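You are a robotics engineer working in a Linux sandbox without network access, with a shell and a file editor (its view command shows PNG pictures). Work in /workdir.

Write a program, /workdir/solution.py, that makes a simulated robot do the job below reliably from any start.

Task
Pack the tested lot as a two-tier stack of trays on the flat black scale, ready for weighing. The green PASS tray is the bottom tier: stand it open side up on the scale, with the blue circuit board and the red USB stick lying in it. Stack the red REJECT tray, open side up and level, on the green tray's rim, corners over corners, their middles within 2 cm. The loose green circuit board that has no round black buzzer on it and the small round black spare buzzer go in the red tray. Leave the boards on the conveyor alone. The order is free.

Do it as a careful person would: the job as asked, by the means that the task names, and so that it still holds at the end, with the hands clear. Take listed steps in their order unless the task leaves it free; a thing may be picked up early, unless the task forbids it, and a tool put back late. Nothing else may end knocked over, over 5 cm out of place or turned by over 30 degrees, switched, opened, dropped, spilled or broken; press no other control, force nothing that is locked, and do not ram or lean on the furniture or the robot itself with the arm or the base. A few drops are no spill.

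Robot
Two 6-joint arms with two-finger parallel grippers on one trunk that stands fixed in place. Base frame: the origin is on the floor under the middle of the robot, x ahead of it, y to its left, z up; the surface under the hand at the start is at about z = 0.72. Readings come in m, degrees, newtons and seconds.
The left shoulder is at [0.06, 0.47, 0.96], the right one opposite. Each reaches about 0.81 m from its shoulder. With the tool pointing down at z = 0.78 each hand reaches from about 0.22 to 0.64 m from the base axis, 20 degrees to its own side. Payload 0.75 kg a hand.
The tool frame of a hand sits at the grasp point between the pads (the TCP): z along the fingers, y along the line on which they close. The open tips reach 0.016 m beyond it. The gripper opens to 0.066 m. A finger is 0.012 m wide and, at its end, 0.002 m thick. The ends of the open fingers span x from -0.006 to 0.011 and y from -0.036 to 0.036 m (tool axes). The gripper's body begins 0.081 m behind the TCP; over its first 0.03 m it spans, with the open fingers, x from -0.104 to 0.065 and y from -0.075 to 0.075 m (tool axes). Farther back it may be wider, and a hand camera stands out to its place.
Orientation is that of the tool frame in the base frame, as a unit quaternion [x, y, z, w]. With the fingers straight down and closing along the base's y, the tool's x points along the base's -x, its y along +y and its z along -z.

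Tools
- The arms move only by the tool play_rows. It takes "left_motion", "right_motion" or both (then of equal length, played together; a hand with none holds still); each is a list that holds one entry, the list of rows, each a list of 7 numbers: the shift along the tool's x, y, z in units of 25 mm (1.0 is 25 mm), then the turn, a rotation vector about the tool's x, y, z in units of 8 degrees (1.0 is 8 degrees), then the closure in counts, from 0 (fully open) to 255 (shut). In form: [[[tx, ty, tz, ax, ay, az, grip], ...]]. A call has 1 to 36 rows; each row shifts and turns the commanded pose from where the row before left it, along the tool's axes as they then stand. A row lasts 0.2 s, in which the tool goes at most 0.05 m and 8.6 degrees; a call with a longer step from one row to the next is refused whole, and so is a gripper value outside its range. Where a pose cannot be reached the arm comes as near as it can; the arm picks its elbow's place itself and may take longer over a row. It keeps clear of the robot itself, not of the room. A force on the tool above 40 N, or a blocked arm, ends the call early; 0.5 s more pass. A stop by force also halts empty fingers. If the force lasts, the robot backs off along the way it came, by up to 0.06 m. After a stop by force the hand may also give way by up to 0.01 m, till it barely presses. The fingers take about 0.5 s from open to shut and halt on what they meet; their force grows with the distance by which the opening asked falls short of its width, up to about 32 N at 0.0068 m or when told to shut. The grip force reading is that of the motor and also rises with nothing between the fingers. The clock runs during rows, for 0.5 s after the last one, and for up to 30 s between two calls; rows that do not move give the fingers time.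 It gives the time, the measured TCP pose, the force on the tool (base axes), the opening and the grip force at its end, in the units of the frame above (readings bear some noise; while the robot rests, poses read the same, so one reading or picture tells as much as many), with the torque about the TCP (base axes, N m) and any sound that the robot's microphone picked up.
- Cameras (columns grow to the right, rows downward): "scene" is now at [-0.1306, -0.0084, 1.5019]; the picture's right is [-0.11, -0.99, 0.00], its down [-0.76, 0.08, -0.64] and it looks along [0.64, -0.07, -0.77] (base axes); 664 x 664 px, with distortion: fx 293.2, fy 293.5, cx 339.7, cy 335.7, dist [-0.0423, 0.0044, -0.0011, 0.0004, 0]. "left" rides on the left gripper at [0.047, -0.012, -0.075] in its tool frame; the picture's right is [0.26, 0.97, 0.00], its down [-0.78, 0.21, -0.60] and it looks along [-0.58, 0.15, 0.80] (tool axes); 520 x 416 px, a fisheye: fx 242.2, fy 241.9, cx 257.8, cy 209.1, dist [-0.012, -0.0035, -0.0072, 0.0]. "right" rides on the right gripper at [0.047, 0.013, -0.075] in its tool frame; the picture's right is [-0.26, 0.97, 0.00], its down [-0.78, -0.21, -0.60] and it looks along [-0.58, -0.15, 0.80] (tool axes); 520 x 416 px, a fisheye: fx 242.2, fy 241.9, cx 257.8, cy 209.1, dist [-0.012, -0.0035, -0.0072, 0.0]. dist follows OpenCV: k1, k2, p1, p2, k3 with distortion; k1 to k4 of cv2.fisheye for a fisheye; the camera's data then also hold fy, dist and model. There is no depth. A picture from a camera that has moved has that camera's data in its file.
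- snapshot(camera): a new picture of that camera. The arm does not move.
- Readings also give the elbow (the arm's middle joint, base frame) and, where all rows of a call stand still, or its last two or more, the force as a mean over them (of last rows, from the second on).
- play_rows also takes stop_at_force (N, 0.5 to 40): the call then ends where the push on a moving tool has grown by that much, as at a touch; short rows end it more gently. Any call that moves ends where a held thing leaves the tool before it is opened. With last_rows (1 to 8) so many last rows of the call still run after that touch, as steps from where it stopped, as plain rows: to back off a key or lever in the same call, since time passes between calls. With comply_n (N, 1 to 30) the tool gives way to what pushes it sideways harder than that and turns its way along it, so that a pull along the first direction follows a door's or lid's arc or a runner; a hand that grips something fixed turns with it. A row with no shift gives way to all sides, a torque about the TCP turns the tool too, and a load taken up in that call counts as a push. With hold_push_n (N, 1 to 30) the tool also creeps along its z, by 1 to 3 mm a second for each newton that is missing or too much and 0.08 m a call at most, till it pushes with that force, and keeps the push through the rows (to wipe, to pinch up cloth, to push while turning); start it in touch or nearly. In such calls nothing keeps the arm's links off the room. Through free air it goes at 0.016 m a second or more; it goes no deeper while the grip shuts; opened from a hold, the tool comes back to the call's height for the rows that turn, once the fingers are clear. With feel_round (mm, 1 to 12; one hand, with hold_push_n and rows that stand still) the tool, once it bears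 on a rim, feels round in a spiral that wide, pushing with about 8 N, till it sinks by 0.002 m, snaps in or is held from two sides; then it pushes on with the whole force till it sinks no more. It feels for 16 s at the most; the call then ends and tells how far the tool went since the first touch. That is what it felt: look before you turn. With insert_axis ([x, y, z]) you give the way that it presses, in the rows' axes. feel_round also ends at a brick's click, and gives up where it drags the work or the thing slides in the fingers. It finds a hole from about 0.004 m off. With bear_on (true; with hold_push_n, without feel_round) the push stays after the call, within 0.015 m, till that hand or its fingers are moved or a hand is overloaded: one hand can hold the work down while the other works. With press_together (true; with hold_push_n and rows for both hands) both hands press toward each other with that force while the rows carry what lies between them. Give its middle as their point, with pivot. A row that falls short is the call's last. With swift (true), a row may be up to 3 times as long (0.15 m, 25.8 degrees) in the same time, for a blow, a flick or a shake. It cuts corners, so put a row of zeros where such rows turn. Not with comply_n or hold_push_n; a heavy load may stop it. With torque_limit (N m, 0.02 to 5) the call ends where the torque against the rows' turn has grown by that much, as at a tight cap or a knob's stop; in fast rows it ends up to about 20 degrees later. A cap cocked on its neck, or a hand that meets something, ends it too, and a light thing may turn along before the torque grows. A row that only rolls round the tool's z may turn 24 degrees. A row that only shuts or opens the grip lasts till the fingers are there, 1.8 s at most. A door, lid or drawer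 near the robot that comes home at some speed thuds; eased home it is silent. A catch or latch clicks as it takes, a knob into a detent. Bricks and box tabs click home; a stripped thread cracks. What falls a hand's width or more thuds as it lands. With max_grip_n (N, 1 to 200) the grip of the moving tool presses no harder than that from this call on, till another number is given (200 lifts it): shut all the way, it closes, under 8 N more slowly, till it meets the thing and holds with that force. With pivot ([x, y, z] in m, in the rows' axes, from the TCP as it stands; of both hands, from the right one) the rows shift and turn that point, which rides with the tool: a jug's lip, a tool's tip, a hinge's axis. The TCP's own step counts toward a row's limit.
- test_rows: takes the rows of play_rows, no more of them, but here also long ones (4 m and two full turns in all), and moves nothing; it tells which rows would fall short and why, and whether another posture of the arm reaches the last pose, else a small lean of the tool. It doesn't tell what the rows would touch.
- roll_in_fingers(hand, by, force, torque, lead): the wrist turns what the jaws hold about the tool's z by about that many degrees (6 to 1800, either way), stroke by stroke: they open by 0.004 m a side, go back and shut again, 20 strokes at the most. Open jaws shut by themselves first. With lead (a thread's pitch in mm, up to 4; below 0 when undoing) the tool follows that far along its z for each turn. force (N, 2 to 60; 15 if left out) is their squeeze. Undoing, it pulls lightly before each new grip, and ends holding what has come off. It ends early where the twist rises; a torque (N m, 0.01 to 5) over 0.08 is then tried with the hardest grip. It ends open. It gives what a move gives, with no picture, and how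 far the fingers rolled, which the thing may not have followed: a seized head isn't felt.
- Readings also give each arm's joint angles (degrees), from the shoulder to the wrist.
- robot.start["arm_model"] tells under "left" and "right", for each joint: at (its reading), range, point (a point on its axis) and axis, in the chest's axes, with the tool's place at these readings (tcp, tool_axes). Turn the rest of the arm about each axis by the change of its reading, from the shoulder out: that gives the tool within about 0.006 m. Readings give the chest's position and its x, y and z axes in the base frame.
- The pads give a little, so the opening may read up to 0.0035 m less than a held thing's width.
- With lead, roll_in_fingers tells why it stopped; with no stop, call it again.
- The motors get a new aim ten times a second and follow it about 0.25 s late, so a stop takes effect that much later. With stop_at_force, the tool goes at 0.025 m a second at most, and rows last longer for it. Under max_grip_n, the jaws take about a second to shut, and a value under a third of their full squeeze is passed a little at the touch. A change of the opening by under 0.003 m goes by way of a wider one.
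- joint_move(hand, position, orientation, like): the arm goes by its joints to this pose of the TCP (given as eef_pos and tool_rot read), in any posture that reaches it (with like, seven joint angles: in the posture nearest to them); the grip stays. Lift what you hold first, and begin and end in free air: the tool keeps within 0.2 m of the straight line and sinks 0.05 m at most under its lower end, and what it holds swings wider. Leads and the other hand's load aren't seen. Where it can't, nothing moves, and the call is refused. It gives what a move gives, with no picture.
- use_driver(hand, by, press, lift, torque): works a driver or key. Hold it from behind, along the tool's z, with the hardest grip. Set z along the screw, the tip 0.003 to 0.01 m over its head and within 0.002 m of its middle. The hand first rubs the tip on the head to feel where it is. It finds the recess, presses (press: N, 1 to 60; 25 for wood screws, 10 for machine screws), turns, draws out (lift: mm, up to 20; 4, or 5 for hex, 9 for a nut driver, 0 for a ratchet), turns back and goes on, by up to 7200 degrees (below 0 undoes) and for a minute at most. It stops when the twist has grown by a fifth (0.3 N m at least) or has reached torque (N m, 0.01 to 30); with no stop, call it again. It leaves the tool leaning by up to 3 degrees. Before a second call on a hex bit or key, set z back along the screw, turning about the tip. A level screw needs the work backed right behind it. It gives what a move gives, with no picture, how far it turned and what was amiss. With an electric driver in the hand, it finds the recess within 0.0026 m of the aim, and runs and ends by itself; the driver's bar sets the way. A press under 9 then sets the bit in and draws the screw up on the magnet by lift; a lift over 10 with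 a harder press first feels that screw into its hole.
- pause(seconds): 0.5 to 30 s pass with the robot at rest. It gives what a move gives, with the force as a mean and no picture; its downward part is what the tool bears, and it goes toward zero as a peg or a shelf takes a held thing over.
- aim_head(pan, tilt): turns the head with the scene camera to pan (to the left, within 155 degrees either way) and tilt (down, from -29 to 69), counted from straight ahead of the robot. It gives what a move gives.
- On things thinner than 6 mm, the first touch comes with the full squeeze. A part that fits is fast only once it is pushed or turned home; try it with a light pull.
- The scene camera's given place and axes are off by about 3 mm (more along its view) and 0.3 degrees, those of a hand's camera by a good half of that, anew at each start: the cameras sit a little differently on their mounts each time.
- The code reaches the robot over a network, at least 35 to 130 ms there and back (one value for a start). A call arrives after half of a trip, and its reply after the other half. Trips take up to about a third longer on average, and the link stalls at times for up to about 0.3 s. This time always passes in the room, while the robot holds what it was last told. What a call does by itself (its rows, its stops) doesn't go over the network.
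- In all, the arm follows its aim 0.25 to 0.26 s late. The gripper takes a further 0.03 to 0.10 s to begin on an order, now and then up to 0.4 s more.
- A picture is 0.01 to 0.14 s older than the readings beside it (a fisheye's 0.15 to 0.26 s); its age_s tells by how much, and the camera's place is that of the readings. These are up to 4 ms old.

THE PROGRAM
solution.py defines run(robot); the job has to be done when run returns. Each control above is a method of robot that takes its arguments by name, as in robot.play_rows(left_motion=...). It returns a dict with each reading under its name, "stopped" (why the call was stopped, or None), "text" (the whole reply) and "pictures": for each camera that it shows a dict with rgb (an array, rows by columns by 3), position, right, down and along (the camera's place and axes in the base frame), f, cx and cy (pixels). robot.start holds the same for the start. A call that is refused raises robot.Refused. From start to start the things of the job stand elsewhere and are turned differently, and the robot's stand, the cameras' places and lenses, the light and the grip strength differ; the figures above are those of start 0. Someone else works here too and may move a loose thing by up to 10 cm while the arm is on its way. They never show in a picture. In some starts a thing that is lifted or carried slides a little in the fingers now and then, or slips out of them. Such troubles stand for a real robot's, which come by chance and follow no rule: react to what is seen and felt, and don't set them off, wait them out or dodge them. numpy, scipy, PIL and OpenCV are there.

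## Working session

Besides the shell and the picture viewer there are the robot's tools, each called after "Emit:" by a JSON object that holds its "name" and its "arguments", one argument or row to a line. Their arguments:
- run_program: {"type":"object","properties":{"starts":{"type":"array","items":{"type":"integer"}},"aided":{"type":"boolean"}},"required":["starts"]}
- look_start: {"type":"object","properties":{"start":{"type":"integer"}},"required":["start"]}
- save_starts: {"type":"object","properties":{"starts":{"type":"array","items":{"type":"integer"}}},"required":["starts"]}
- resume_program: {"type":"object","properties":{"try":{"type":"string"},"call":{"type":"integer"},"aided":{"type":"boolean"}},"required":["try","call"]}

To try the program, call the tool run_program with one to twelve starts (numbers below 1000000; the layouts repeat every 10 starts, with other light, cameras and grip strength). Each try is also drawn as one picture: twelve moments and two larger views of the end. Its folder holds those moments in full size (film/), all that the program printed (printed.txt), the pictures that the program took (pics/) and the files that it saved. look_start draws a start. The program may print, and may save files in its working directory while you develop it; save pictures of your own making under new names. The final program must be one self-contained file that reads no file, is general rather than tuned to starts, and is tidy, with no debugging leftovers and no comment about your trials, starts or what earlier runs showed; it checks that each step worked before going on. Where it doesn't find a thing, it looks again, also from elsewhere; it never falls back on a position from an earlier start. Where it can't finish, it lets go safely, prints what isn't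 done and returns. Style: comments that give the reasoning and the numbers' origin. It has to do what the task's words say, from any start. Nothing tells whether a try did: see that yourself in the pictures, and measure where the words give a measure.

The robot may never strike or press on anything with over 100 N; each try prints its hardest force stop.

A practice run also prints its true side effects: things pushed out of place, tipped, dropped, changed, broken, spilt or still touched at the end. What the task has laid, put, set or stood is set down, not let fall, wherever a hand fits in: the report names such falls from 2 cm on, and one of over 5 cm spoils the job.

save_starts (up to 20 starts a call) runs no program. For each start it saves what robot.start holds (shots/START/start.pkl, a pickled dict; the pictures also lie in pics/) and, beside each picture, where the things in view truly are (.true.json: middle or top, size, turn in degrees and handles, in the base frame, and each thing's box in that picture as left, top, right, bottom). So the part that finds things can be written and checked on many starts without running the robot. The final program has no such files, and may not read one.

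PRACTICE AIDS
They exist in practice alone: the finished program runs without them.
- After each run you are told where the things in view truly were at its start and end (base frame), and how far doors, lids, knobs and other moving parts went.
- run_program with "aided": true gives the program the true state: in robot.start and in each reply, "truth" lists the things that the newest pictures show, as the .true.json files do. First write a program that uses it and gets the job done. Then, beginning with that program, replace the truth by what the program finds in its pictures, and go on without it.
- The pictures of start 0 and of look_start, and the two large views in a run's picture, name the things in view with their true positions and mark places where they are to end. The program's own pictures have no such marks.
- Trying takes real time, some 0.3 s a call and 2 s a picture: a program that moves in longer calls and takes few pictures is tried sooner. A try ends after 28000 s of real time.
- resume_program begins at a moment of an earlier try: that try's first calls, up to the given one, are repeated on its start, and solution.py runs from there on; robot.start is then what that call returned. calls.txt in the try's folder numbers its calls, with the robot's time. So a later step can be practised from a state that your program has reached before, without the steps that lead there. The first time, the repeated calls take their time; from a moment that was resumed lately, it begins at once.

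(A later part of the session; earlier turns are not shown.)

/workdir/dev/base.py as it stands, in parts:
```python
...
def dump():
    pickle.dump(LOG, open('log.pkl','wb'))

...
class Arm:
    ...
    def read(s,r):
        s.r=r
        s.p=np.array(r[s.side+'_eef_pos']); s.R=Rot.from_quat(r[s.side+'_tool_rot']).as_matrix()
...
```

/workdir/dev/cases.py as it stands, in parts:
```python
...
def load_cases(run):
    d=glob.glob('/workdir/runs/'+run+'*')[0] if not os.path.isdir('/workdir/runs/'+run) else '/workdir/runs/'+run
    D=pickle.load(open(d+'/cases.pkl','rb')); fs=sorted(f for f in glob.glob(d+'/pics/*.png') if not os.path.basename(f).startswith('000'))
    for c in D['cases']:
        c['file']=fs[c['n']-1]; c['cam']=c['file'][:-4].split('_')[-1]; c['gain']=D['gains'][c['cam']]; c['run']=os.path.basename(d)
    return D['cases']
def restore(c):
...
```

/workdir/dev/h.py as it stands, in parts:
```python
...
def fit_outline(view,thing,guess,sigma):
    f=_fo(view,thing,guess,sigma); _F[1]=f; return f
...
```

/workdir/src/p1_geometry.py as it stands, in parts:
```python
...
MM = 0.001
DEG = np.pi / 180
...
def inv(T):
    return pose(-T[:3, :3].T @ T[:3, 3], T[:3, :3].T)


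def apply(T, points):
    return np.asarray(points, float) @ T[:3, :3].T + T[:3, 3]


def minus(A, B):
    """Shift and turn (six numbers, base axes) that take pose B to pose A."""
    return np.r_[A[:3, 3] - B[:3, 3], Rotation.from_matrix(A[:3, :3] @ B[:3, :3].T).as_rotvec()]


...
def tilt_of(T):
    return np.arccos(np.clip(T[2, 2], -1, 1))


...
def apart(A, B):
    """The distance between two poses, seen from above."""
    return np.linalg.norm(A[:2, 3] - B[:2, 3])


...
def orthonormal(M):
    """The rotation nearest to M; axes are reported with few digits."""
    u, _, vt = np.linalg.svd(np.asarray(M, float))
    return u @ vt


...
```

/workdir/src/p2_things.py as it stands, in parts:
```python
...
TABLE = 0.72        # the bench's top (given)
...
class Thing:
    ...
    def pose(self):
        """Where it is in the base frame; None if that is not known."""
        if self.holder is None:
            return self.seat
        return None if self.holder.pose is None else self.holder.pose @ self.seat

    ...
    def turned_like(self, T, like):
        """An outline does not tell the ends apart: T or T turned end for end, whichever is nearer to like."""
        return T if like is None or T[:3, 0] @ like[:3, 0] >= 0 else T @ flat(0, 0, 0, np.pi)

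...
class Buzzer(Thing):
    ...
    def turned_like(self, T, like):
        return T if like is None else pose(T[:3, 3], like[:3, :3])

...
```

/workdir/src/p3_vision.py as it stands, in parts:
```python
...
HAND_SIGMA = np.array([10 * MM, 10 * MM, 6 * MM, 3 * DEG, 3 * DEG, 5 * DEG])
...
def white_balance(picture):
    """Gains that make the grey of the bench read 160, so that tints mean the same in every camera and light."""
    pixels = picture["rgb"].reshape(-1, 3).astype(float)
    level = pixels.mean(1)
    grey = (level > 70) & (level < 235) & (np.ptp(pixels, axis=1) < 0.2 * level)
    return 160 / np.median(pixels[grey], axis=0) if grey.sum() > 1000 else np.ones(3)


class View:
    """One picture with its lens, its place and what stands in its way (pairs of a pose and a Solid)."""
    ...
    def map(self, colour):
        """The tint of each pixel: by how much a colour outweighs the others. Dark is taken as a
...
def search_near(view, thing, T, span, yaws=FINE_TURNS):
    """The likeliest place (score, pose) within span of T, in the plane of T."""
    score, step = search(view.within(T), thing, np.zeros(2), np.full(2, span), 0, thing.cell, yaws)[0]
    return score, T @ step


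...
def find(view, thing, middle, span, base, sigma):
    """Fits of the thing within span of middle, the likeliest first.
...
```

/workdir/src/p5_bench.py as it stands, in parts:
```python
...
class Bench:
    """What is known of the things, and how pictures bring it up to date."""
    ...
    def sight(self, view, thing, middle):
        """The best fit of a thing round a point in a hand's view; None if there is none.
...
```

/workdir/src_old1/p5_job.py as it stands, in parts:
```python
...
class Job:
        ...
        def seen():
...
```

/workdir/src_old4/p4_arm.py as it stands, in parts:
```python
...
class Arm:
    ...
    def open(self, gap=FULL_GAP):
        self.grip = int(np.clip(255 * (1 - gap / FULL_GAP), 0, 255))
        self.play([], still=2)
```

```bash
cd /workdir && cat src/p6_plan.py; cat dev/h.py; cat mk.sh; ls runs
```

```text
# ---------------------------------------------------------------- planning
# Costs are squares of a shortfall over its scale, so that about 1 means "worth avoiding".

LOOK_HEIGHT = 90 * MM  # from this far over its grip a part shows whole between the open fingers


class Room:
    """The fixtures and some things as boxes to keep clear of; solid counts a tray's inside too."""

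    def __init__(self, things, solid=False):
        boxes = [(np.eye(4), low, high) for low, high in np.array(FIXTURES)]
        for thing in things:
            boxes += [(inv(thing.pose), *b) for b in (Thing.blocks(thing) if solid else thing.blocks())]
        self.back, self.low, self.high = (np.array(column) for column in zip(*boxes))

    def clearance(self, balls):
        """The least gap between the balls and the boxes; below 0 where they overlap."""
        local = np.einsum("bij,pj->pbi", self.back[:, :3, :3], balls[:, :3]) + self.back[:, :3, 3]
        out = np.maximum(self.low - local, local - self.high)
        distance = np.linalg.norm(np.maximum(out, 0), axis=-1) + np.minimum(out.max(-1), 0)
        return (distance.min(1) - balls[:, 3]).min()


class Plan:
    """Which arm takes a thing, by which grip (the hand in the thing's frame), and to which spot."""

    def __init__(self, arm, thing, grip, opening, home, spot):
        self.arm, self.thing, self.grip, self.opening, self.home, self.spot = arm, thing, grip, opening, home, spot

    @property
    def target(self):
        return self.home.pose @ self.spot

    @property
    def held(self):
        """Where the thing is while the hand holds it."""
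        return self.arm.hand @ inv(self.grip)


def awkwardness(arm, T, gap, room, lift):
    """The cost of having the hand at T and at lift over it, and the joint angles at T.
    These are None where it cannot be done."""
    q, over = arm.angles(T), raised(T, lift)
    high = None if q is None else arm.chain.angles(arm.as_read(over), q)
    if high is None:
        return np.inf, None
    balls = arm.balls(T, q, gap)
    fingers, body = balls[balls[:, 3] <= 10 * MM], balls[balls[:, 3] > 10 * MM]
    clear = min(room.clearance(balls), room.clearance(arm.balls(over, high, FULL_GAP)),
                (body[:, 2] - body[:, 3]).min() - TABLE - 10 * MM)
    # The balls stand out from the body by about 10 mm, and from the fingers by 2 mm.
    if clear < -10 * MM or room.clearance(fingers) < -2 * MM:
        return np.inf, None
    strain = max(arm.chain.strain(arm.as_read(T), q), arm.chain.strain(arm.as_read(over), high))
    return strain + (max(15 * MM - clear, 0) / (5 * MM)) ** 2, q


def make_plan(bench, arms, thing, failed=()):
    """The arm, the grip and the spot that keep farthest from limits and obstacles at both ends;
    None if there are none. Upright grips come first, and grips unlike those that have failed."""
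    home, room, picks, plans = bench.homes[thing], bench.room(thing), [], []
    for arm, grip, opening in itertools.product(arms, thing.grips(), thing.openings):
        cost, q = awkwardness(arm, thing.pose @ grip, opening, room, LOOK_HEIGHT)
        if q is not None:
            lean, roll = np.arccos(-grip[2, 2]), abs(grip[2, 1])
            cost += (lean / (14 * DEG)) ** 2 + roll / (3 * DEG) + (thing.openings[0] - opening) / (2 * MM)
            cost += 3 * sum(old is not None and old.arm is arm and old.thing is thing and
                            np.linalg.norm(minus(old.grip, grip)[3:]) < 40 * DEG for old in failed)
            picks.append((cost, arm, grip, opening, q))

    for cost, arm, grip, opening, q in sorted(picks, key=lambda pick: pick[0]):
        if len(plans) > 5 and cost > sorted(p[0] for p in plans)[5]:
            break  # the far end only adds to a cost, so no later grip gets among the best six
        for spot in bench.spots(thing):
            final = home.pose @ spot @ grip
            # There the fingers are a little open, and come from over a tray's rim.
            extra, end = awkwardness(arm, final, thing.thickness[1] + 4 * MM, room, 70 * MM)
            if thing is bench.red:
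                # Held by the wall on its own side, 78 mm out, it leaves the other hand room to watch.
                extra += (78 * MM - (final - home.pose)[1, 3] * np.sign(arm.chain.shoulder[1])) / (15 * MM)
            if end is not None:
                winding = 0.4 * abs(end[5] - q[5]) + 0.1 * abs(q[5])
                plans.append((cost + extra + winding, Plan(arm, thing, grip, opening, home, spot), q))

    ranked = sorted(plans, key=lambda p: p[0])
    return next((plan for _, plan, q in ranked if way(bench, plan, thing.pose, plan.target, q)), None)


def way(bench, plan, start, end, q):
    """Hand poses that carry a thing from start to over end; None if the arm cannot follow them.
    It goes as low as 20 mm over what lies between allows, so that a slip is only a short fall."""
    arm, thing, grip = plan.arm, plan.thing, plan.grip
    room = Room(bench.others(thing), solid=True)
    under = np.column_stack([thing.rim[0], np.zeros(len(thing.rim[0]))])
    shape = np.vstack([under, [np.r_[apply(grip, b[:3]), b[3]] for b in hand_balls(thing.thickness[1])[:-2]]])
    for long_way in (False, True):  # the wrist's range may only allow the turn the other way round
        path = [levelled(start, TABLE)] + line(levelled(start, TABLE), levelled(end, TABLE), 22 * MM, long_way)
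        lifts = np.full(len(path), 38 * MM)  # the least is what clears the scale; 0.12 m clears the stack
        for i, T in enumerate(path):
            while lifts[i] < 0.12 and room.clearance(
                    np.column_stack([apply(raised(T, lifts[i]), shape[:, :3]), shape[:, 3]])) < 20 * MM:
                lifts[i] += 4 * MM
        lifts[0] = max(lifts[0], start[2, 3] - TABLE)
        # The arm trails by a row (given), so a height is kept a step before and after, and then ramps off.
        steps = np.arange(len(path))
        lifts = (lifts - 18 * MM * np.maximum(np.abs(steps - steps[:, None]) - 1, 0)).max(1)
        path = [raised(T, lift) @ grip for T, lift in zip(path, lifts)]
        path = line(start @ grip, path[0], 12 * MM) + path[1:]
        if arm.chain.follow([arm.as_read(T) for T in path], q) is not None:
            return path
    return None


def vantage(bench, arm, eyes, aim, targets, like=None, beside=None):
    """A hand pose with the camera at one of eyes, best the first, that shows most of the targets.
    The hand stays turned much as in the pose like, and clear of the balls beside."""
    room, best = Room(bench.others(), solid=True), (np.inf, None)
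    # The fingers fill the lower part of the picture, so the camera nods to put aim above its middle.
    for eye, spin, nod in itertools.product(eyes, np.arange(0, 360, 20) * DEG, np.array([10, 20, 30]) * DEG):
        along = (aim - eye) / np.linalg.norm(aim - eye)
        right = np.cross(along, (np.cos(spin), np.sin(spin), 0))
        right /= np.linalg.norm(right)
        camera = pose(eye, np.column_stack([right, np.cross(along, right), along]) @ turn(x=-nod))
        T = camera @ inv(arm.mount)
        q = arm.angles(T)
        if q is None:
            continue
        view, balls = View(arm.lens, place=camera), arm.balls(T, q, FULL_GAP)
        view.blockers = [(T, solid) for solid in finger_solids(FULL_GAP, 5 * MM)]
        # The hand may not be corrected yet, which takes 30 mm off its room.
        clear = min(room.clearance(balls) - 30 * MM, np.inf if beside is None else between(balls, beside))
        cost = (30 * (1 - view.shows(targets).mean()) + np.linalg.norm(eye - eyes[0]) / (10 * MM)
                + arm.chain.strain(arm.as_read(T), q) + 0.3 * abs(q[5]) + (max(40 * MM - clear, 0) / (10 * MM)) ** 2)
        if like is not None:
            cost += np.linalg.norm(minus(T, like)[3:]) / (30 * DEG)
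        if clear > 0 and cost < best[0]:
            best = cost, T
    if best[1] is None:
        raise Trouble("the %s hand cannot get a view" % arm.side)
    return best[1]


# ======== dev harness ========
import pickle, traceback, time
np.set_printoptions(precision=1, suppress=True, linewidth=200)
_N={'scale':'kitchen scale','green tray':'pass tray','red tray':'reject tray','blue board':'circuit board','green board':'circuit board without a buzzer','USB stick':'usb stick','buzzer':'spare buzzer'}
_TR={}; _F=[None,None,None]; _CALL=[0]; _SNAP=[0]; _CASES=[]; _LAST=[None]; _J=[]; _LOADED=set()
def _w(*a):
    print('[%d]'%_CALL[0],*a,file=_F[0]); _F[0].flush()
def _tp(n):
    t=_TR.get(_N[n])
    if t is None: return None
    return flat(t['centre'][0],t['centre'][1],t['foot_top_z'][0],(t['yaw']+(90 if t['size'][1]>t['size'][0] else 0))*DEG)
def _e(T,T0):
    if T is None or T0 is None: return None
    return np.r_[(T[:3,3]-T0[:3,3])*1000,wrap(yaw_of(T)-yaw_of(T0),np.pi)/DEG,tilt_of(T)/DEG]
def _md(d): return np.r_[d[:3]*1000,d[3:]/DEG]
class _Rob:
    def __init__(s,r): s.r=r; s.start=r.start; s.Refused=r.Refused; s.upd(r.start)
    def upd(s,r):
        for t in r.get('truth',[]) or []:
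            if 'size' in t and 'centre' in t and t['name'] in _N.values() and t['centre'][0]<0.72:
                o=_TR.get(t['name']); _TR[t['name']]=t
                if o is not None and _F[0] is not None and np.linalg.norm(np.subtract(o['centre'],t['centre']))>0.004 and t['name'] not in _LOADED:
                    _w('TRUE MOVE',t['name'],np.subtract(t['centre'],o['centre'])*1000,'tilt',t.get('tilt'))
    def __getattr__(s,k):
        f=getattr(s.r,k)
        def g(**a):
            try: r=f(**a)
            except s.Refused as e: _w('REFUSED',k,e); raise
            _CALL[0]+=1
            if _J and _J[0].load: _LOADED.update(_N[x.name] for x in _J[0].bench.things if _J[0].load.thing in (x,x.holder))
            if k=='snapshot':
                s.upd(r)
                if not _J[0].load and a['camera']=='scene': _LOADED.clear()
                _SNAP[0]+=1; r['pictures'][a['camera']]['n']=_SNAP[0]
            else: _LAST[0]=r
            if r.get('stopped'): _w('STOPPED',r['stopped'])
            if 'heard' in r.get('text','') or 'sound' in r.get('text',''): _w('SOUND',[l for l in r['text'].split('\n') if 'heard' in l or 'sound' in l])
            return r
        return g
def _wrap(cls,name,after,before=None):
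    f=getattr(cls,name)
    def g(self,*a,**k):
        if before: before(self,name,*a)
        r=f(self,*a,**k); after(self,r,*a); return r
    setattr(cls,name,g)
def _case(b,kind,v,t,*a):
    _CASES.append(dict(kind=kind,call=_CALL[0],n=v.lens.get('n'),lens={k:x for k,x in v.lens.items() if k!='rgb'},place=v.place.copy(),
      blockers=[(T,s.corners,s.normals,s.offsets) for T,s in v.blockers],thing=t.name,args=a,
      state=[(x.holder and x.holder.name,x.seat) for x in b.things],astray=[x.astray for x in b.things],truth={x.name:_tp(x.name) for x in b.things},tilt={x.name:_TR.get(_N[x.name],{}).get('tilt') for x in b.things}))
def _rel(a,b):
    A,B=_tp(a),_tp(b)
    if A is None or B is None: return None
    return '%s tilt %s'%(_e(inv(B)@A,np.eye(4))[:4],_TR[_N[a]].get('tilt'))
def _se(t):
    if t.pose is None: return ' None'
    return (_e(t.pose,_tp(t.name))[:4] if _tp(t.name) is not None else t.pose[:3,3]*1000).round().astype(int)
_wrap(Bench,'survey',lambda j,r,v:_w('survey',*['%s%s%s'%(t.name,'*' if t.holder else '',_se(t)) for t in j.things if t.holder is None or isinstance(t,Tray)]))
_wrap(Bench,'see',lambda j,r,arm,t,*a:_w('see',arm.side,t.name,r,'ASTRAY'*t.astray+'OVER'*int(getattr(t,'overturned',0)),'%.2f %.2f'%(_F[2].score,_F[2].share) if _F[2] else None,_F[2] and _F[2].spread[3:5]/DEG,'err',_e(t.pose,_tp(t.name)),*(['shift',arm.shift*1000,Rotation.from_matrix(arm.twist).as_rotvec()/DEG] if isinstance(t,Tray) else [])))
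_mp=make_plan
def make_plan(b,arms,t,*a):
    p=_mp(b,arms,t,*a)
    if p is None: return p
    _w('PLAN',t.name,p.arm.side,'lean %.0f'%(np.arcsin(-p.grip[2,0])/DEG),p.grip[:3,3]*1000,'spot',p.spot[:2,3]*1000); return p
_wrap(Job,'pick',lambda j,p,t:_w('picked',t.name,'gap %.1f'%(p.arm.gap*1000)))
_wrap(Job,'lay',lambda j,p,t:_w('LAID',t.name,t.holder and t.holder.name,'seat',_e(t.seat,np.eye(4)) if t.holder else '','true',_rel(t.name,j.bench.homes[t].name)))
_wrap(Job,'stack',lambda j,p:_w('STACKED',_e(j.bench.red.seat,np.eye(4)),'true',_rel('red tray','green tray')))
_wrap(Bench,'stands',lambda b,r,v:_w('stands',r,np.array(getattr(b,'dbg',[0]))*1000),lambda b,k,v:_case(b,k,v,b.red))
_wrap(Job,'seek',lambda j,p,t:_w('SOUGHT',t.name,t.holder and t.holder.name,_e(t.pose,_tp(t.name)),'true tilt',_TR.get(_N[t.name],{}).get('tilt'),'z',_TR.get(_N[t.name],{}).get('foot_top_z')))
_MV=[]
_wrap(Arm,'move',lambda a,r,g,*x:_MV.append((a.hand[2,3]-g[2,3])*1000))
_wrap(Arm,'touch_down',lambda a,h,g,*r:_w('touch',a.side,'over %.1f'%(h*1000),'hand-goal',_md(minus(a.hand,g)),'deficits',np.array(_MV)),lambda *a:_MV.clear())
_wrap(Bench,'spot',lambda j,f,*a:0,_case)
_wrap(Bench,'sight',lambda j,f,*a:_F.__setitem__(2,f))
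_fo=fit_outline
def fit_outline(view,thing,guess,sigma):
    f=_fo(view,thing,guess,sigma); _F[1]=f; return f
_wrap(Bench,'refit',lambda j,T,v,t,g,*a:_w('  refit',t.name,'%.2f'%_F[1].share,_F[1].count,None if _F[1].pose is None else _md(minus(_F[1].pose,g)),'err',_e(T,_tp(t.name))),_case)
_wrap(Job,'offset',lambda j,off,*a:_w('   stack off',_md(off),'true',_e(_tp('red tray'),None if _tp('green tray') is None else raised(_tp('green tray'),.035)),_TR.get('reject tray',{}).get('tilt')))
_wrap(Job,'__init__',lambda j,r,*a:_J.__setitem__(slice(None),[j]))
_ti=Trouble.__init__
def _tinit(s,*a): _ti(s,*a); _w('TROUBLE',*a)
Trouble.__init__=_tinit
_run=run
def run(robot):
    _F[:]=[open('log.txt','w'),None,None]; _TR.clear(); _CALL[0]=_SNAP[0]=0; _CASES.clear(); t0=time.process_time()
    try: _run(_Rob(robot))
    except Exception:
        _w(traceback.format_exc()); print('CRASH',traceback.format_exc()[-300:])
    _w('END cpu %.0f'%(time.process_time()-t0),'t',_LAST[0]['t'],*['| %s %s'%(t.name,_rel(t.name,h.name)) for t,h in _J[0].bench.homes.items()])
    pickle.dump(dict(cases=_CASES,gains=dict(scene=_J[0].gain,**{a.side:a.gain for a in _J[0].arms})),open('cases.pkl','wb'))
#!/bin/sh
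cd /workdir
case "$1" in dev) cat src/p*.py dev/h.py > solution.py;; drop) cat src/p*.py dev/h.py dev/drop.py > solution.py;; *) cat src/p*.py > solution.py;; esac; python3 -m py_compile solution.py
002_start0
003_start7
004_start7
005_start20
005_start21
005_start22
005_start23
005_start24
005_start25
005_start26
005_start27
005_start28
005_start29
006_start4
007_start4
008_start4
009_start30
009_start31
009_start32
009_start33
009_start35
009_start36
009_start37
009_start38
009_start39
010_start40
010_start41
010_start42
010_start43
010_start44
010_start45
010_start46
010_start47
010_start48
010_start49
011_start42
011_start43
011_start50
011_start51
011_start52
011_start53
011_start54
011_start55
011_start56
011_start57
011_start58
011_start59
012_start43
013_start43
014_start60
014_start61
014_start62
014_start63
014_start64
014_start65
015_start60
015_start61
015_start66
015_start67
015_start68
015_start69
016_start70
016_start71
016_start72
016_start73
016_start74
016_start75
016_start76
016_start77
016_start78
016_start79
017_start60
017_start62
017_start63
017_start68
017_start69
018_start62
018_start63
019_start1230
019_start1231
019_start1232
019_start1233
019_start1234
019_start1235
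019_start1236
019_start1237
019_start1238
019_start1239
020_start1236
020_start1238
```

```bash
cd /workdir && ls runs/019_start1236 runs/019_start1236/pics | head -80 | tr '\n' ' '; echo; cat runs/019_start1236/printed.txt; sed -n 195,245p runs/019_start1236/calls.txt | cut -c1-220; cat dev/sheet.py
```

```text
runs/019_start1236: calls.txt film film.png pics printed.txt solution.py  runs/019_start1236/pics: 000_left.json 000_left.png 000_right.json 000_right.png 000_scene.json 000_scene.png 007_scene.json 007_scene.png 011_right.json 011_right.png 016_right.json 016_right.png 018_right.json 018_right.png 032_right.json 032_right.png 051_right.json 051_right.png 055_scene.json 055_scene.png 059_left.json 059_left.png 065_left.json 065_left.png 073_left.json 073_left.png 091_scene.json 091_scene.png 094_right.json 094_right.png 097_right.json 097_right.png 100_right.json 100_right.png 104_right.json 104_right.png 109_right.json 109_right.png 112_right.json 112_right.png 126_right.json 126_right.png 143_right.json 143_right.png 146_scene.json 146_scene.png 149_left.json 149_left.png 154_left.json 154_left.png 156_left.json 156_left.png 169_left.json 169_left.png 185_left.json 185_left.png 188_scene.json 188_scene.png 191_right.json 191_right.png 197_right.json 197_right.png 203_left.json 203_left.png 206_left.json 206_left.png 208_left.json 208_left.png 210_left.json 210_left.png 247_scene.json 
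Trying again, as the right hand met nothing where it should.
Trying again, as the right hand met nothing where it should.
Trying again, as the right hand met nothing where it should.
Trying again, as the green tray is not where it was seen.
Trying again, as the green tray is not where it was seen.
Not done: putting the green tray on the scale.
Not done: putting the red tray on the green tray.
Not done: putting the green board in the red tray.
195 410.6 s play_rows
196 412.0 s play_rows
197 413.2 s play_rows
198 414.5 s play_rows
199 415.7 s play_rows
200 416.9 s play_rows
201 418.1 s play_rows
202 419.3 s play_rows
203 420.6 s play_rows
204 421.8 s play_rows
205 423.1 s play_rows
206 424.3 s play_rows
207 425.5 s play_rows
208 426.7 s play_rows
209 427.9 s play_rows
210 430.2 s play_rows
211 431.8 s play_rows
212 434.3 s play_rows
213 434.4 s snapshot
214 442.2 s play_rows
215 442.3 s snapshot
216 448.8 s play_rows
217 448.9 s snapshot
218 452.6 s play_rows
219 454.2 s play_rows
220 455.9 s play_rows
221 456.0 s snapshot
222 457.3 s play_rows
223 458.5 s play_rows
224 460.5 s play_rows
225 461.7 s play_rows
226 463.6 s play_rows
227 463.7 s snapshot
228 464.9 s play_rows
229 466.6 s play_rows
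230 468.0 s play_rows
231 469.2 s play_rows
232 470.5 s play_rows
233 471.7 s play_rows
234 472.9 s play_rows
235 474.2 s play_rows
236 475.4 s play_rows
237 476.4 s play_rows
238 477.6 s play_rows
239 479.9 s play_rows
240 481.7 s play_rows
241 485.9 s play_rows
242 486.0 s snapshot
243 491.2 s play_rows
244 491.3 s snapshot
245 495.9 s play_rows
import sys,cv2,numpy as np,glob,os
def sheet(files,out,cols=3,fx=1.25,crop=None):
    ims=[]
    for f in files:
        im=cv2.imread(f)
        if crop: im=im[crop[1]:crop[3],crop[0]:crop[2]]
        elif im.shape[0]!=416: im=cv2.resize(im[150:566,72:592],(520,416))
        im=cv2.resize(im,None,fx=fx,fy=fx,interpolation=cv2.INTER_CUBIC)
        cv2.putText(im,os.path.basename(f)[:-4],(5,18),0,0.6,(0,255,255),2)
        ims.append(im)
    while len(ims)%cols: ims.append(ims[0]*0)
    cv2.imwrite(out,np.vstack([np.hstack(ims[i:i+cols]) for i in range(0,len(ims),cols)]))
if __name__=='__main__':
    d=sys.argv[1]; cols=int(sys.argv[2]); fx=float(sys.argv[3])
    fs=[sorted(glob.glob(f'{d}/pics/{int(n):03d}_*.png'))[0] for n in sys.argv[4:]]
    sheet(fs,'v/a.png',cols,fx)
```

```bash
cd /workdir && grep -n -A32 "PLAN red tray" runs/020_start1236/log.txt | cut -c1-230 | head -70
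```

```text
56:[158] PLAN red tray right lean -0 [-78.5  -1.   29. ] spot [0. 0.]
57-[161] see right red tray True  0.93 1.00 [0.5 0.6] err [ 7.1  5.4  0.  -2.7  0. ] shift [6.8 0.3 2.5] [-2.9  1.  -4.1]
58-[161] see right buzzer True  0.84 1.00 [2.7 2.5] err [  4.8   2.5  -4.4 -19.7   0. ]
59-[165]   refit red tray 1.00 57 [ 6.1 -5.8 -1.  -0.9 -0.4 -0.6] err [13.1 -0.4 -1.  -3.3  1. ]
60-[169] picked red tray gap 2.3
61-[171] see left green tray True  0.89 1.00 [0.5 0.9] err [-14.3  16.5  -0.   -2.    0. ] shift [-8.8 16.7  3.8] [-2.8  0.4 -2.2]
62-[171] see left blue board True  0.77 0.99 [1.6 2.2] err [-14.   16.2   1.9  -1.4   0. ]
63-[171] see left USB stick True  0.99 1.00 [3.  2.8] err [-21.9  17.2   1.8  -1.4   0. ]
64-[173]   refit red tray 0.72 50 [-21.   14.5 -20.3  -0.2  -0.1   0.8] err [-14.1  17.    1.1  -1.7   1.1]
65-[173]    stack off [-22.8   8.5  19.1  -1.    0.3   0.3] true [-23.   8.  18.   0.   0.] 2
66-[175]   refit red tray 1.00 67 [-0.6 -0.7 -0.2 -0.5  0.3 -0.1] err [-14.8  17.    0.8  -2.    0.3]
67-[175]    stack off [-1.5 -0.4 15.8 -0.3  0.1  0.1] true [-1. -1. 15.  0.  0.] 2
68-[177]   refit red tray 1.00 67 [-0.1 -0.2  0.4  0.  -0.1  0.2] err [-14.2  17.    0.9  -1.8   0.5]
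69-[177]    stack off [-1.9 -3.5  7.9 -0.4  0.4  0.2] true [-2. -4.  7.  0.  0.] 1
70-[182] touch right over 3.6 hand-goal [-0.5 -0.4  4.5 -0.2  0.2 -0.1] deficits [ 0.1 -2.   0.1  1.6]
71-[183]   refit red tray 1.00 69 [-0.3 -0.2 -0.4  0.   0.1  0.1] err [-14.   16.9   0.9  -2.1   0.3]
72-[183]    stack off [-0.8 -0.6  3.9 -0.1  0.3 -0.1] true [-1. -1.  3.  0.  0.] 2
73-[191] touch right over 0.6 hand-goal [-0.7  0.7  1.6  0.2  0.2  0. ] deficits [-0.  -1.6 -0.5 -0.4  0.7  2.6]
74-[192]   refit red tray 1.00 69 [ 0.  -0.1  0.1 -0.2  0.   0. ] err [-14.7  16.5   1.   -1.9   0.2]
75-[192]    stack off [-0.5  1.1  2.   0.   0.2  0.1] true [0. 1. 1. 0. 0.] 2
76-[197]   refit red tray 1.00 93 [-0.3  1.4 -1.3 -0.3  0.1  0. ] err [-14.6  16.8  -1.3  -2.    0.3]
77-[197]    stack off [-0.3  1.4 -1.3 -0.3  0.1  0. ] true [0. 1. 0. 0. 0.] 0
78-[197] STACKED [ 1.4  0.4 35.   0.   0. ] true [ 1. -0. 35.  0.] tilt 0
79-[199]   refit red tray 0.52 56 [ -5.4 -11.    0.    0.   -0.    1.2] err None
80-[199] stands False [0]
81-[199] survey scale[ 9  5  0 -1] green tray[-14  16   0  -2] red tray[-15  17   0  -2] green board[ 2  8  0 -1]
82-[199] PLAN green tray left lean 7 [ 1.  58.5 29.9] spot [12.  0.]
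83-[201] see left green tray False  None None err [-14.3  16.5  -0.   -2.    0. ] shift [-8.8 16.7  3.8] [-2.8  0.4 -2.2]
84-[201] TROUBLE the green tray is not where it was seen
85-[203] survey scale[ 9  5  0 -1] green tray[-14  16   0  -2] red tray[-15  17   0  -2] green board[ 2  8  0 -1]
86-[203] PLAN green tray right lean 7 [-1.  58.5 29.9] spot [12.  0.]
87-[205] see right green tray False  None None err [-14.3  16.5  -0.   -2.    0. ] shift [6.8 0.3 2.5] [-2.9  1.  -4.1]
88-[205] TROUBLE the green tray is not where it was seen
```

```bash
cd /workdir && ls runs/019_start1236/pics/*.png | xargs -n1 basename | sed 's/.png//' | tr '\n' ' '; echo; grep -n snapshot runs/019_start1236/calls.txt | awk '{printf "%s:%s ", $1, $2}' | sed 's/[0-9]*:\([0-9]*:\)/\1/g'; echo; head -8 runs/019_start1236/calls.txt; cat runs/019_start1236/pics/210_left.json | head -c 600
```

```text
000_left 000_right 000_scene 007_scene 011_right 016_right 018_right 032_right 051_right 055_scene 059_left 065_left 073_left 091_scene 094_right 097_right 100_right 104_right 109_right 112_right 126_right 143_right 146_scene 149_left 154_left 156_left 169_left 185_left 188_scene 191_right 197_right 203_left 206_left 208_left 210_left 247_scene 249_right 251_right 255_right 262_right 278_scene 280_right 284_right 290_right 296_left 300_left 302_left 304_left 343_scene 345_right 347_right 351_right 357_right 370_scene 372_right 376_right 381_right 388_left 390_left 392_left 394_left 430_scene 432_right 434_right 438_right 444_right 461_scene 463_right 467_right 472_right 479_left 482_left 484_left 486_left 493_left 497_left 499_scene 501_right 503_scene 505_right 507_scene 
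6:9.7 9:36.0 13:42.6 15:45.2 26:61.3 41:86.3 44:91.8 47:106.2 52:114.8 58:125.3 74:148.7 76:164.5 79:170.5 81:173.5 85:179.0 89:194.2 91:197.7 103:219.0 119:241.2 121:249.7 123:264.2 127:278.8 129:281.4 141:305.0 156:330.3 158:339.3 161:350.3 166:358.4 172:370.1 174:377.8 176:379.8 178:381.8 213:434.4 215:442.3 217:448.9 221:456.0 227:463.7 242:486.0 244:491.3 248:506.5 253:515.6 259:527.0 262:539.4 264:541.3 266:543.4 303:607.8 305:615.8 307:620.3 311:628.7 317:636.5 329:654.6 331:660.6 335:674.2 340:684.4 346:696.8 348:704.6 350:706.7 352:708.6 387:762.1 389:771.3 391:777.6 395:786.9 401:794.7 417:818.3 419:823.7 423:841.3 428:852.1 434:864.1 437:877.0 439:879.0 441:881.1 448:888.6 452:896.8 454:901.1 456:909.0 458:913.7 460:924.6 462:932.6 
1 1.4 s aim_head
2 2.4 s joint_move
3 3.2 s joint_move
4 6.3 s play_rows
5 9.5 s play_rows
6 9.7 s snapshot
7 34.5 s play_rows
8 35.9 s play_rows
{"position": [0.4332, 0.1024, 1.016], "right": [-0.6433, 0.7303, -0.2299], "down": [0.6411, 0.678, 0.3596], "along": [0.4185, 0.0839, -0.9043], "f": 242.2, "cx": 257.8, "cy": 209.1, "fy": 241.9, "dist": [-0.012, -0.0035, -0.0072, 0.0], "model": "fisheye", "age_s": 0.184}
```

```bash
cd /workdir && python3 dev/sheet.py runs/019_start1236 3 1.0 197 203 206 208 210 247
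```

```text
(no output)
```

View /workdir/v/a.png

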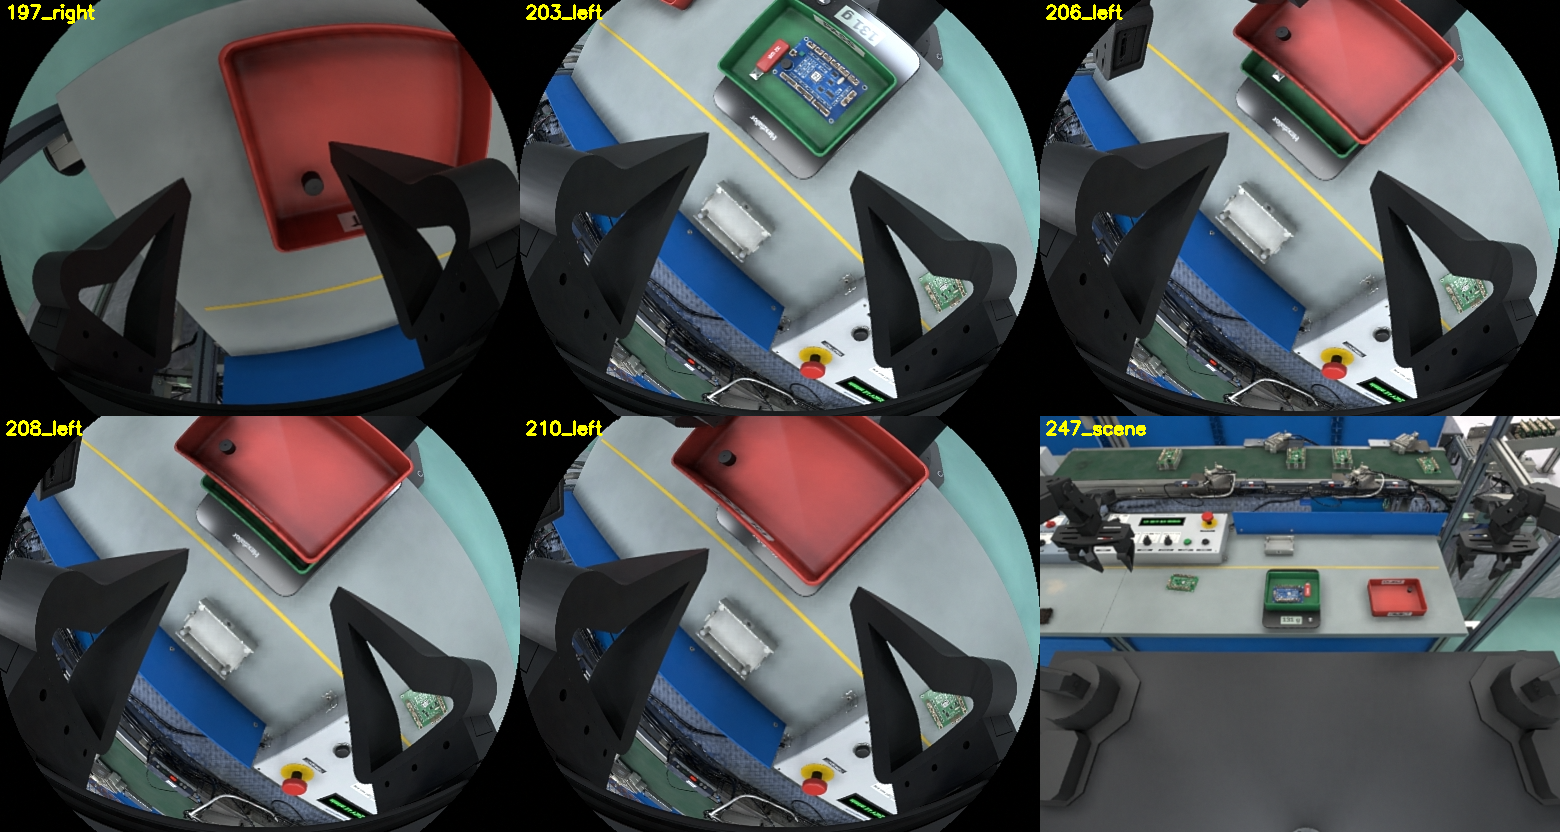

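```bash
cd /workdir/dev && cat lib.py | head -40; cat > t1236.py <<'E'
import sys,json,cv2,numpy as np
import glob
exec(''.join(open(f).read() for f in sorted(glob.glob('/workdir/src/p*.py'))))
np.set_printoptions(precision=1,suppress=True,linewidth=200)
def pic(run,n):
    f=glob.glob(f'/workdir/runs/{run}/pics/{n:03d}_*.png')
    return f
def load(f):
    d=json.load(open(f[:-4]+'.json')); d['rgb']=cv2.imread(f)[...,::-1].copy(); return d
def md(d): return np.r_[d[:3]*1000,d[3:]/DEG]
run=sys.argv[1]; ns=[int(a) for a in sys.argv[2:]]
side=pic(run,ns[0])[0].split('_')[-1][:-4]
gain=white_balance(load(f'/workdir/runs/{run}/pics/000_{side}.png'))
b=Bench()
v=View(load(pic(run,ns[0])[0]),gain)
mid=v.place[:3,3]+v.place[:3,2]*0.2
fits=find(v,b.green,(v.place[0,3],v.place[1,3]-0.07*np.sign(1 if side=='left' else -1)),(0.13,0.13),TABLE+0.018,HAND_SIGMA)
G=fits[0].pose; print('cam',v.place[:3,3],'green',G[:3,3]*1000,tilt_of(G)/DEG,fits[0].share,fits[0].count)
Gv=inv(v.place)@G
for n in ns[1:]:
    v=View(load(pic(run,n)[0]),gain); G=v.place@Gv
    out=[]
    for dz in np.arange(-20,70,10)*MM:
        g=G@pose((0,0,0.035+dz))
        s,near=search_near(v,b.red,g,40*MM)
        f=fit_outline(v,b.red,near,HAND_SIGMA)
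        out.append((f.count,f.share,dz*1000,md(minus(inv(G)@f.pose,pose((0,0,.035))))))
    print(n)
    for o in out: print('   ',o[0],'%.2f'%o[1],o[2],o[3])
E
python3 t1236.py 019_start1236 203 206 208 210
```

```text
import glob,pickle,json,os,sys
for f in sorted(glob.glob('/workdir/src/p*.py')): exec(compile(open(f).read(),f,'exec'))
np.set_printoptions(precision=1,suppress=True,linewidth=190)
def readT(r,side): return pose(r[side+'_eef_pos'],Rotation.from_quat(r[side+'_tool_rot']).as_matrix())
def true_pose(t):
    yaw=t['yaw']+(90 if t['size'][1]>t['size'][0] else 0)
    return flat(t['centre'][0],t['centre'][1],t['foot_top_z'][0],yaw*DEG)
def truths(i):
    d={}
    for c in ['scene','left','right']:
        for t in json.load(open(f'/workdir/shots/{i}/pics/000_{c}.true.json'))['things']:
            if 'size' in t and 'centre' in t: d[t['name']]=t
    return d
def mmdeg(d): return np.r_[d[:3]*1000,d[3:]/DEG]
def draw(view,fits,fx=2):
    im=cv2.resize(view.lens['rgb'][...,::-1].copy(),None,fx=fx,fy=fx,interpolation=cv2.INTER_CUBIC)
    for f in fits:
        if f.pose is None: continue
        p,found,good,r=getattr(f,'debug',([],[],[],0))
        for a,b,g in zip(view.project(apply(f.pose,p)),found,good):
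            cv2.circle(im,tuple(np.round((a+.5)*fx-.5).astype(int)),1,(0,255,255) if g else (255,0,255),-1)
    return im
def ray(view,uv):
    from scipy.optimize import least_squares
    f=lambda a: view.project(apply(view.place,[[a[0],a[1],1.0]]))[0]-uv
    a=least_squares(f,[0,0.]).x; d=view.place[:3,:3]@np.r_[a,1]; return view.place[:3,3],d/np.linalg.norm(d)
def hit(view,uv,axis,val):
    o,d=ray(view,np.array(uv,float)); return o+d*(val-o[axis])/d[axis]
def load(s,run='005'): return pickle.load(open(f'/workdir/runs/{run}_start{s}/log.pkl','rb'))
cam [0.4 0.1 1. ] green [413.8  44.4 730.4] 2.6030870883745676 1.0 100
206
    55 0.64 -20.0 [  8.1  28.1 -20.5   0.5   0.   -0.7]
    54 0.66 -10.0 [ 7.3 28.7 -9.8  0.5  0.3 -0.8]
    55 0.70 0.0 [ 6.7 29.4 -0.1  0.6  0.2 -0.8]
    73 1.00 10.0 [ 5.3 30.2 18.8 -0.1  0.6 -0.8]
    73 1.00 20.0 [ 5.4 30.  18.9 -0.4  0.4 -0.8]
    51 0.73 30.0 [ 4.8 31.1 30.2  0.3  0.2 -0.8]
    50 0.75 40.0 [ 4.2 31.9 40.8  0.5  0.1 -0.8]
    47 0.72 50.0 [ 3.4 32.  48.  -0.   0.8 -0.8]
    42 0.75 60.0 [ 3.  33.  60.1  0.4  0.1 -0.8]
208
    67 0.75 -20.0 [  2.1  16.3 -21.8  -0.3   0.2  -0.7]
    58 0.68 -10.0 [  1.7  17.6 -11.1   0.    0.1  -0.7]
    54 0.67 0.0 [ 1.5 18.8 -0.1  0.  -0.2 -0.7]
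    54 0.69 10.0 [ 1.1 20.  10.1  0.1 -0.3 -0.7]
    54 0.73 20.0 [ 0.7 21.1 20.2  0.1 -0.3 -0.7]
    70 1.00 30.0 [-0.2 22.2 35.5 -1.1  0.3 -0.8]
    70 1.00 40.0 [-0.1 22.1 35.6 -1.3  0.2 -0.8]
    51 0.78 50.0 [-0.4 24.7 51.5  0.3 -0.5 -0.7]
    48 0.76 60.0 [-0.9 25.  57.9 -0.4  0.1 -0.8]
210
    53 0.52 -20.0 [  5.1 -12.5 -18.7  -0.2  -0.7  -0.1]
    55 0.56 -10.0 [  4.6 -10.1  -8.6  -0.2  -0.7  -0.1]
    68 0.75 0.0 [ 3.8 -6.9  4.8 -0.2 -0.7 -0.1]
    71 0.78 10.0 [ 3.7 -6.8  6.1 -0.6 -0.5 -0.1]
    55 0.65 20.0 [ 3.  -3.  21.7 -0.2 -0.8 -0.1]
    57 0.70 30.0 [ 2.4 -0.6 32.2 -0.4 -0.7 -0.1]
    55 0.72 40.0 [ 1.8  1.8 42.7 -0.5 -0.6 -0.1]
    71 0.97 50.0 [ 1.3  4.  53.  -1.2 -0.8 -0.1]
    71 0.97 60.0 [ 1.3  3.9 53.  -1.2 -0.8 -0.1]
```

```bash
cd /workdir/dev && cat cases.py; cat reg3.py; ls /workdir/runs/*/cases.pkl | wc -l; cd ..; echo; echo "shares of refits of the red tray just before 'stack off':"; for f in runs/01[4-8]*/log.txt runs/020*/log.txt; do grep -B1 "stack off" $f | grep "refit red" | awk '{print $5}'; done | sort | uniq -c | tr '\n' ';'
```

```text
from lib import *
import copy
def load_cases(run):
    d=glob.glob('/workdir/runs/'+run+'*')[0] if not os.path.isdir('/workdir/runs/'+run) else '/workdir/runs/'+run
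    D=pickle.load(open(d+'/cases.pkl','rb')); fs=sorted(f for f in glob.glob(d+'/pics/*.png') if not os.path.basename(f).startswith('000'))
    for c in D['cases']:
        c['file']=fs[c['n']-1]; c['cam']=c['file'][:-4].split('_')[-1]; c['gain']=D['gains'][c['cam']]; c['run']=os.path.basename(d)
    return D['cases']
def restore(c):
    lens=dict(c['lens']); lens['rgb']=cv2.imread(c['file'])[...,::-1].copy()
    v=View(lens,c['gain'],c['place'].copy())
    for T,corners,n,o in c['blockers']:
        s=Solid.__new__(Solid); s.corners,s.normals,s.offsets=corners,n,o; v.blockers.append((T,s))
    b=Bench(); N={t.name:t for t in b.things}
    for t,(h,seat) in zip(b.things,c['state']): t.holder,t.seat=N.get(h),seat
    for t,a in zip(b.things,c.get('astray',[])): t.astray=a
    return b,v,N[c['thing']]
def err(T,T0):
    if T is None or T0 is None: return None
    return np.r_[(T[:3,3]-T0[:3,3])*1000,wrap(yaw_of(T)-yaw_of(T0),np.pi)/DEG,tilt_of(T)/DEG]
from cases import *
from multiprocessing import Pool
def st(c):
    b,v,t=restore(c); r=b.stands(v); R,G=c['truth']['red tray'],c['truth']['green tray']
    return '%s %s %s true %s'%(c['run'][-2:],'ok' if r else 'NO',(np.array(getattr(b,'dbg',[0])).ravel()*1000).round().astype(int),((G-R)[:2,3]*1000).round().astype(int))
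def bz(c):
    b,v,t=restore(c); f=b.sight(v,t,np.r_[c['args'][0],t.pose[2,3] if t.seat is not None else TABLE]); T0=c['truth'][t.name]
    if f is None: return (t.name,'none',c['run'][-2:],c['call'],t.holder is not None)
    return (t.name,'true' if apart(f.pose,T0)<.03 else 'false',f.score,f.share,t.holder is not None)
if __name__=='__main__':
    S=[];B=[];seen=set()
    for g in sys.argv[1:]:
      for d in sorted(glob.glob('/workdir/runs/'+g+'*')):
        n=0
        for c in load_cases(os.path.basename(d)):
            if c['cam']=='scene' and c['kind']=='refit' and n<1: S.append(c); n+=1
            if c['kind']=='spot' and c['cam']!='scene' and c['thing'] in ('buzzer','USB stick') and (d,c['n'],c['thing']) not in seen: seen.add((d,c['n'],c['thing'])); B.append(c)
    with Pool(2) as p:
        print(' | '.join(p.map(st,S,1))); R=p.map(bz,B,4)
    for n in ('buzzer','USB stick'):
        for k in ('true','false'):
          for h in (False,True):
            a=np.array([r[2:4] for r in R if r[0]==n and r[1]==k and r[4]==h])
            if len(a): print(n,k,'packed'*h,len(a),'score',(np.percentile(a[:,0],[0,10,50,90,100])*100).round(),'share',(np.percentile(a[:,1],[0,10,50,100])*100).round())
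        print('none packed',[r[2:4] for r in R if r[0]==n and r[1]=='none' and r[4]],'loose',sum(r[0]==n and r[1]=='none' and not r[4] for r in R))
63

shares of refits of the red tray just before 'stack off':
      1 0.62;      2 0.63;      1 0.64;      2 0.65;      2 0.66;      1 0.72;    132 1.00;
```

```bash
cd /workdir/dev && cat > piv.py <<'E'
from cases import *
from multiprocessing import Pool
def one(c):
    b,v,t=restore(c)
    if t.seat is None or t.astray: return None
    before=t.pose; f=b.sight(v,t,before[:3,3])
    if f is None: return None
    T=t.turned_like(f.pose,before)
    sure=f.share>0.85 and f.spread[3:5].max()<1.4*DEG
    s=1 if c['cam']=='left' else -1
    mount=pose((0.047,-0.012*s,-0.075),orthonormal(np.column_stack([(0.26*s,0.97,0),(-0.78,0.21*s,-0.6),(-0.58,0.15*s,0.8)])))
    hand=v.place@inv(mount)
    R=Rotation.align_vectors([(0,0,1)],[T[:3,2]])[0].as_matrix()
    out=[apart(T,before)]
    for z in (0,-0.05,-0.1,-0.15,-0.2):
        p=apply(hand,(0,0,z)); U=pose(p,R)@pose(-p)@T
        out.append(apart(U,before))
    tr=c['truth'][t.name]
    return dict(run=c['run'],call=c['call'],cam=c['cam'],name=t.name,sure=sure,share=f.share,tilt=tilt_of(T)/DEG,d=np.array(out)*1000,yaw=minus(T,before)[5]/DEG,moved=apart(before,tr)*1000 if tr is not None else -1,h=v.place[2,3],spread=f.spread[3:5].max()/DEG)
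if __name__=='__main__':
    C=[];seen=set()
    for g in sys.argv[1:]:
      for d in sorted(glob.glob('/workdir/runs/'+g+'*')):
        if not os.path.exists(d+'/cases.pkl'): continue
        for c in load_cases(os.path.basename(d)):
            if c['kind']=='spot' and c['cam']!='scene' and 'tray' in c['thing'] and (d,c['n'],c['thing']) not in seen: seen.add((d,c['n'],c['thing'])); C.append(c)
    print(len(C))
    with Pool(2) as p: R=[r for r in p.map(one,C,4) if r]
    pickle.dump(R,open('piv.pkl','wb'))
    ok=[r for r in R if r['moved']<20 and r['sure']]
    print(len(R),len(ok),'not sure',[(r['run'][-2:],r['call'],round(r['share'],2),round(r['spread'],1)) for r in R if not r['sure']])
    print(np.percentile([r['d'] for r in ok],[50,90,97,100],axis=0))
    print('yaw',np.percentile([abs(r['yaw']) for r in ok],[50,90,97,100]),'tilt',np.percentile([abs(r['tilt']) for r in ok],[50,90,97,100]))
    for r in R:
        if r['d'].max()>19 or r['moved']>=20: print(r['run'],r['call'],r['cam'],r['name'],r['d'],'tilt %.1f yaw %.1f moved %.0f h %.2f'%(r['tilt'],r['yaw'],r['moved'],r['h']))
E
time python3 piv.py 014 015 016 020
```

```text
434
348 329 not sure [('61', 237, 0.76, np.float64(0.9)), ('61', 240, 0.76, np.float64(0.9)), ('61', 267, 0.76, np.float64(0.9)), ('61', 270, 0.77, np.float64(0.9)), ('61', 292, 0.72, np.float64(0.8)), ('61', 323, 0.76, np.float64(0.8)), ('61', 326, 0.76, np.float64(0.9)), ('61', 371, 0.76, np.float64(0.9)), ('61', 374, 0.76, np.float64(0.9)), ('61', 402, 0.76, np.float64(0.9)), ('61', 432, 0.76, np.float64(0.9)), ('61', 435, 0.76, np.float64(0.9)), ('60', 216, 0.8, np.float64(0.8)), ('60', 221, 0.82, np.float64(0.8)), ('68', 72, 0.86, np.float64(1.8)), ('68', 89, 0.91, np.float64(2.2)), ('69', 222, 0.85, np.float64(0.7)), ('69', 225, 0.85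, np.float64(0.7)), ('38', 151, 1.0, np.float64(1.6))]
[[ 3.9  3.5  3.4  3.3  3.3  3.5]
 [12.9 10.4 10.1 10.4 10.4 11. ]
 [17.4 13.6 13.3 13.6 15.2 16.5]
 [31.2 30.8 30.6 30.5 30.3 30.2]]
yaw [0.5 2.2 3.9 6.8] tilt [0.5 2.2 3.1 4.7]
014_start63 79 left green tray [24.7 17.5 15.  12.7 10.6  8.9] tilt 3.2 yaw 5.0 moved 6 h 0.94
014_start64 9 right red tray [ 9.   7.3 10.2 13.7 17.4 21.2] tilt 4.7 yaw 6.8 moved 8 h 0.94
015_start68 9 right red tray [19.4 11.   8.2  5.7  3.9  4. ] tilt 3.6 yaw 1.2 moved 12 h 0.94
015_start68 72 right red tray [148.9 148.  147.7 147.4 147.1 146.8] tilt 0.5 yaw -32.7 moved 65 h 0.95
015_start68 89 right red tray [75.7 74.8 74.5 74.1 73.8 73.5] tilt 0.6 yaw -31.2 moved 69 h 0.94
016_start73 50 left green tray [26.2 17.7 14.7 11.7  8.7  5.8] tilt 3.5 yaw 5.4 moved 9 h 0.94
016_start73 83 left green tray [25.  23.  22.3 21.7 21.  20.4] tilt 1.1 yaw 4.4 moved 6 h 0.96
016_start79 9 right red tray [14.7 12.8 13.7 15.2 17.2 19.6] tilt 3.8 yaw -1.0 moved 12 h 0.94
020_start1236 49 left green tray [12.  14.7 16.2 17.8 19.6 21.5] tilt 2.7 yaw 0.6 moved 15 h 0.94
020_start1236 57 left green tray [31.2 30.8 30.6 30.5 30.3 30.2] tilt 0.3 yaw -0.1 moved 20 h 0.94
020_start1236 171 left green tray [25.7 20.4 19.2 18.  16.8 15.7] tilt 1.7 yaw -1.1 moved 11 h 1.02
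real	1m8.971s
user	2m13.803s
sys	0m1.214s
```

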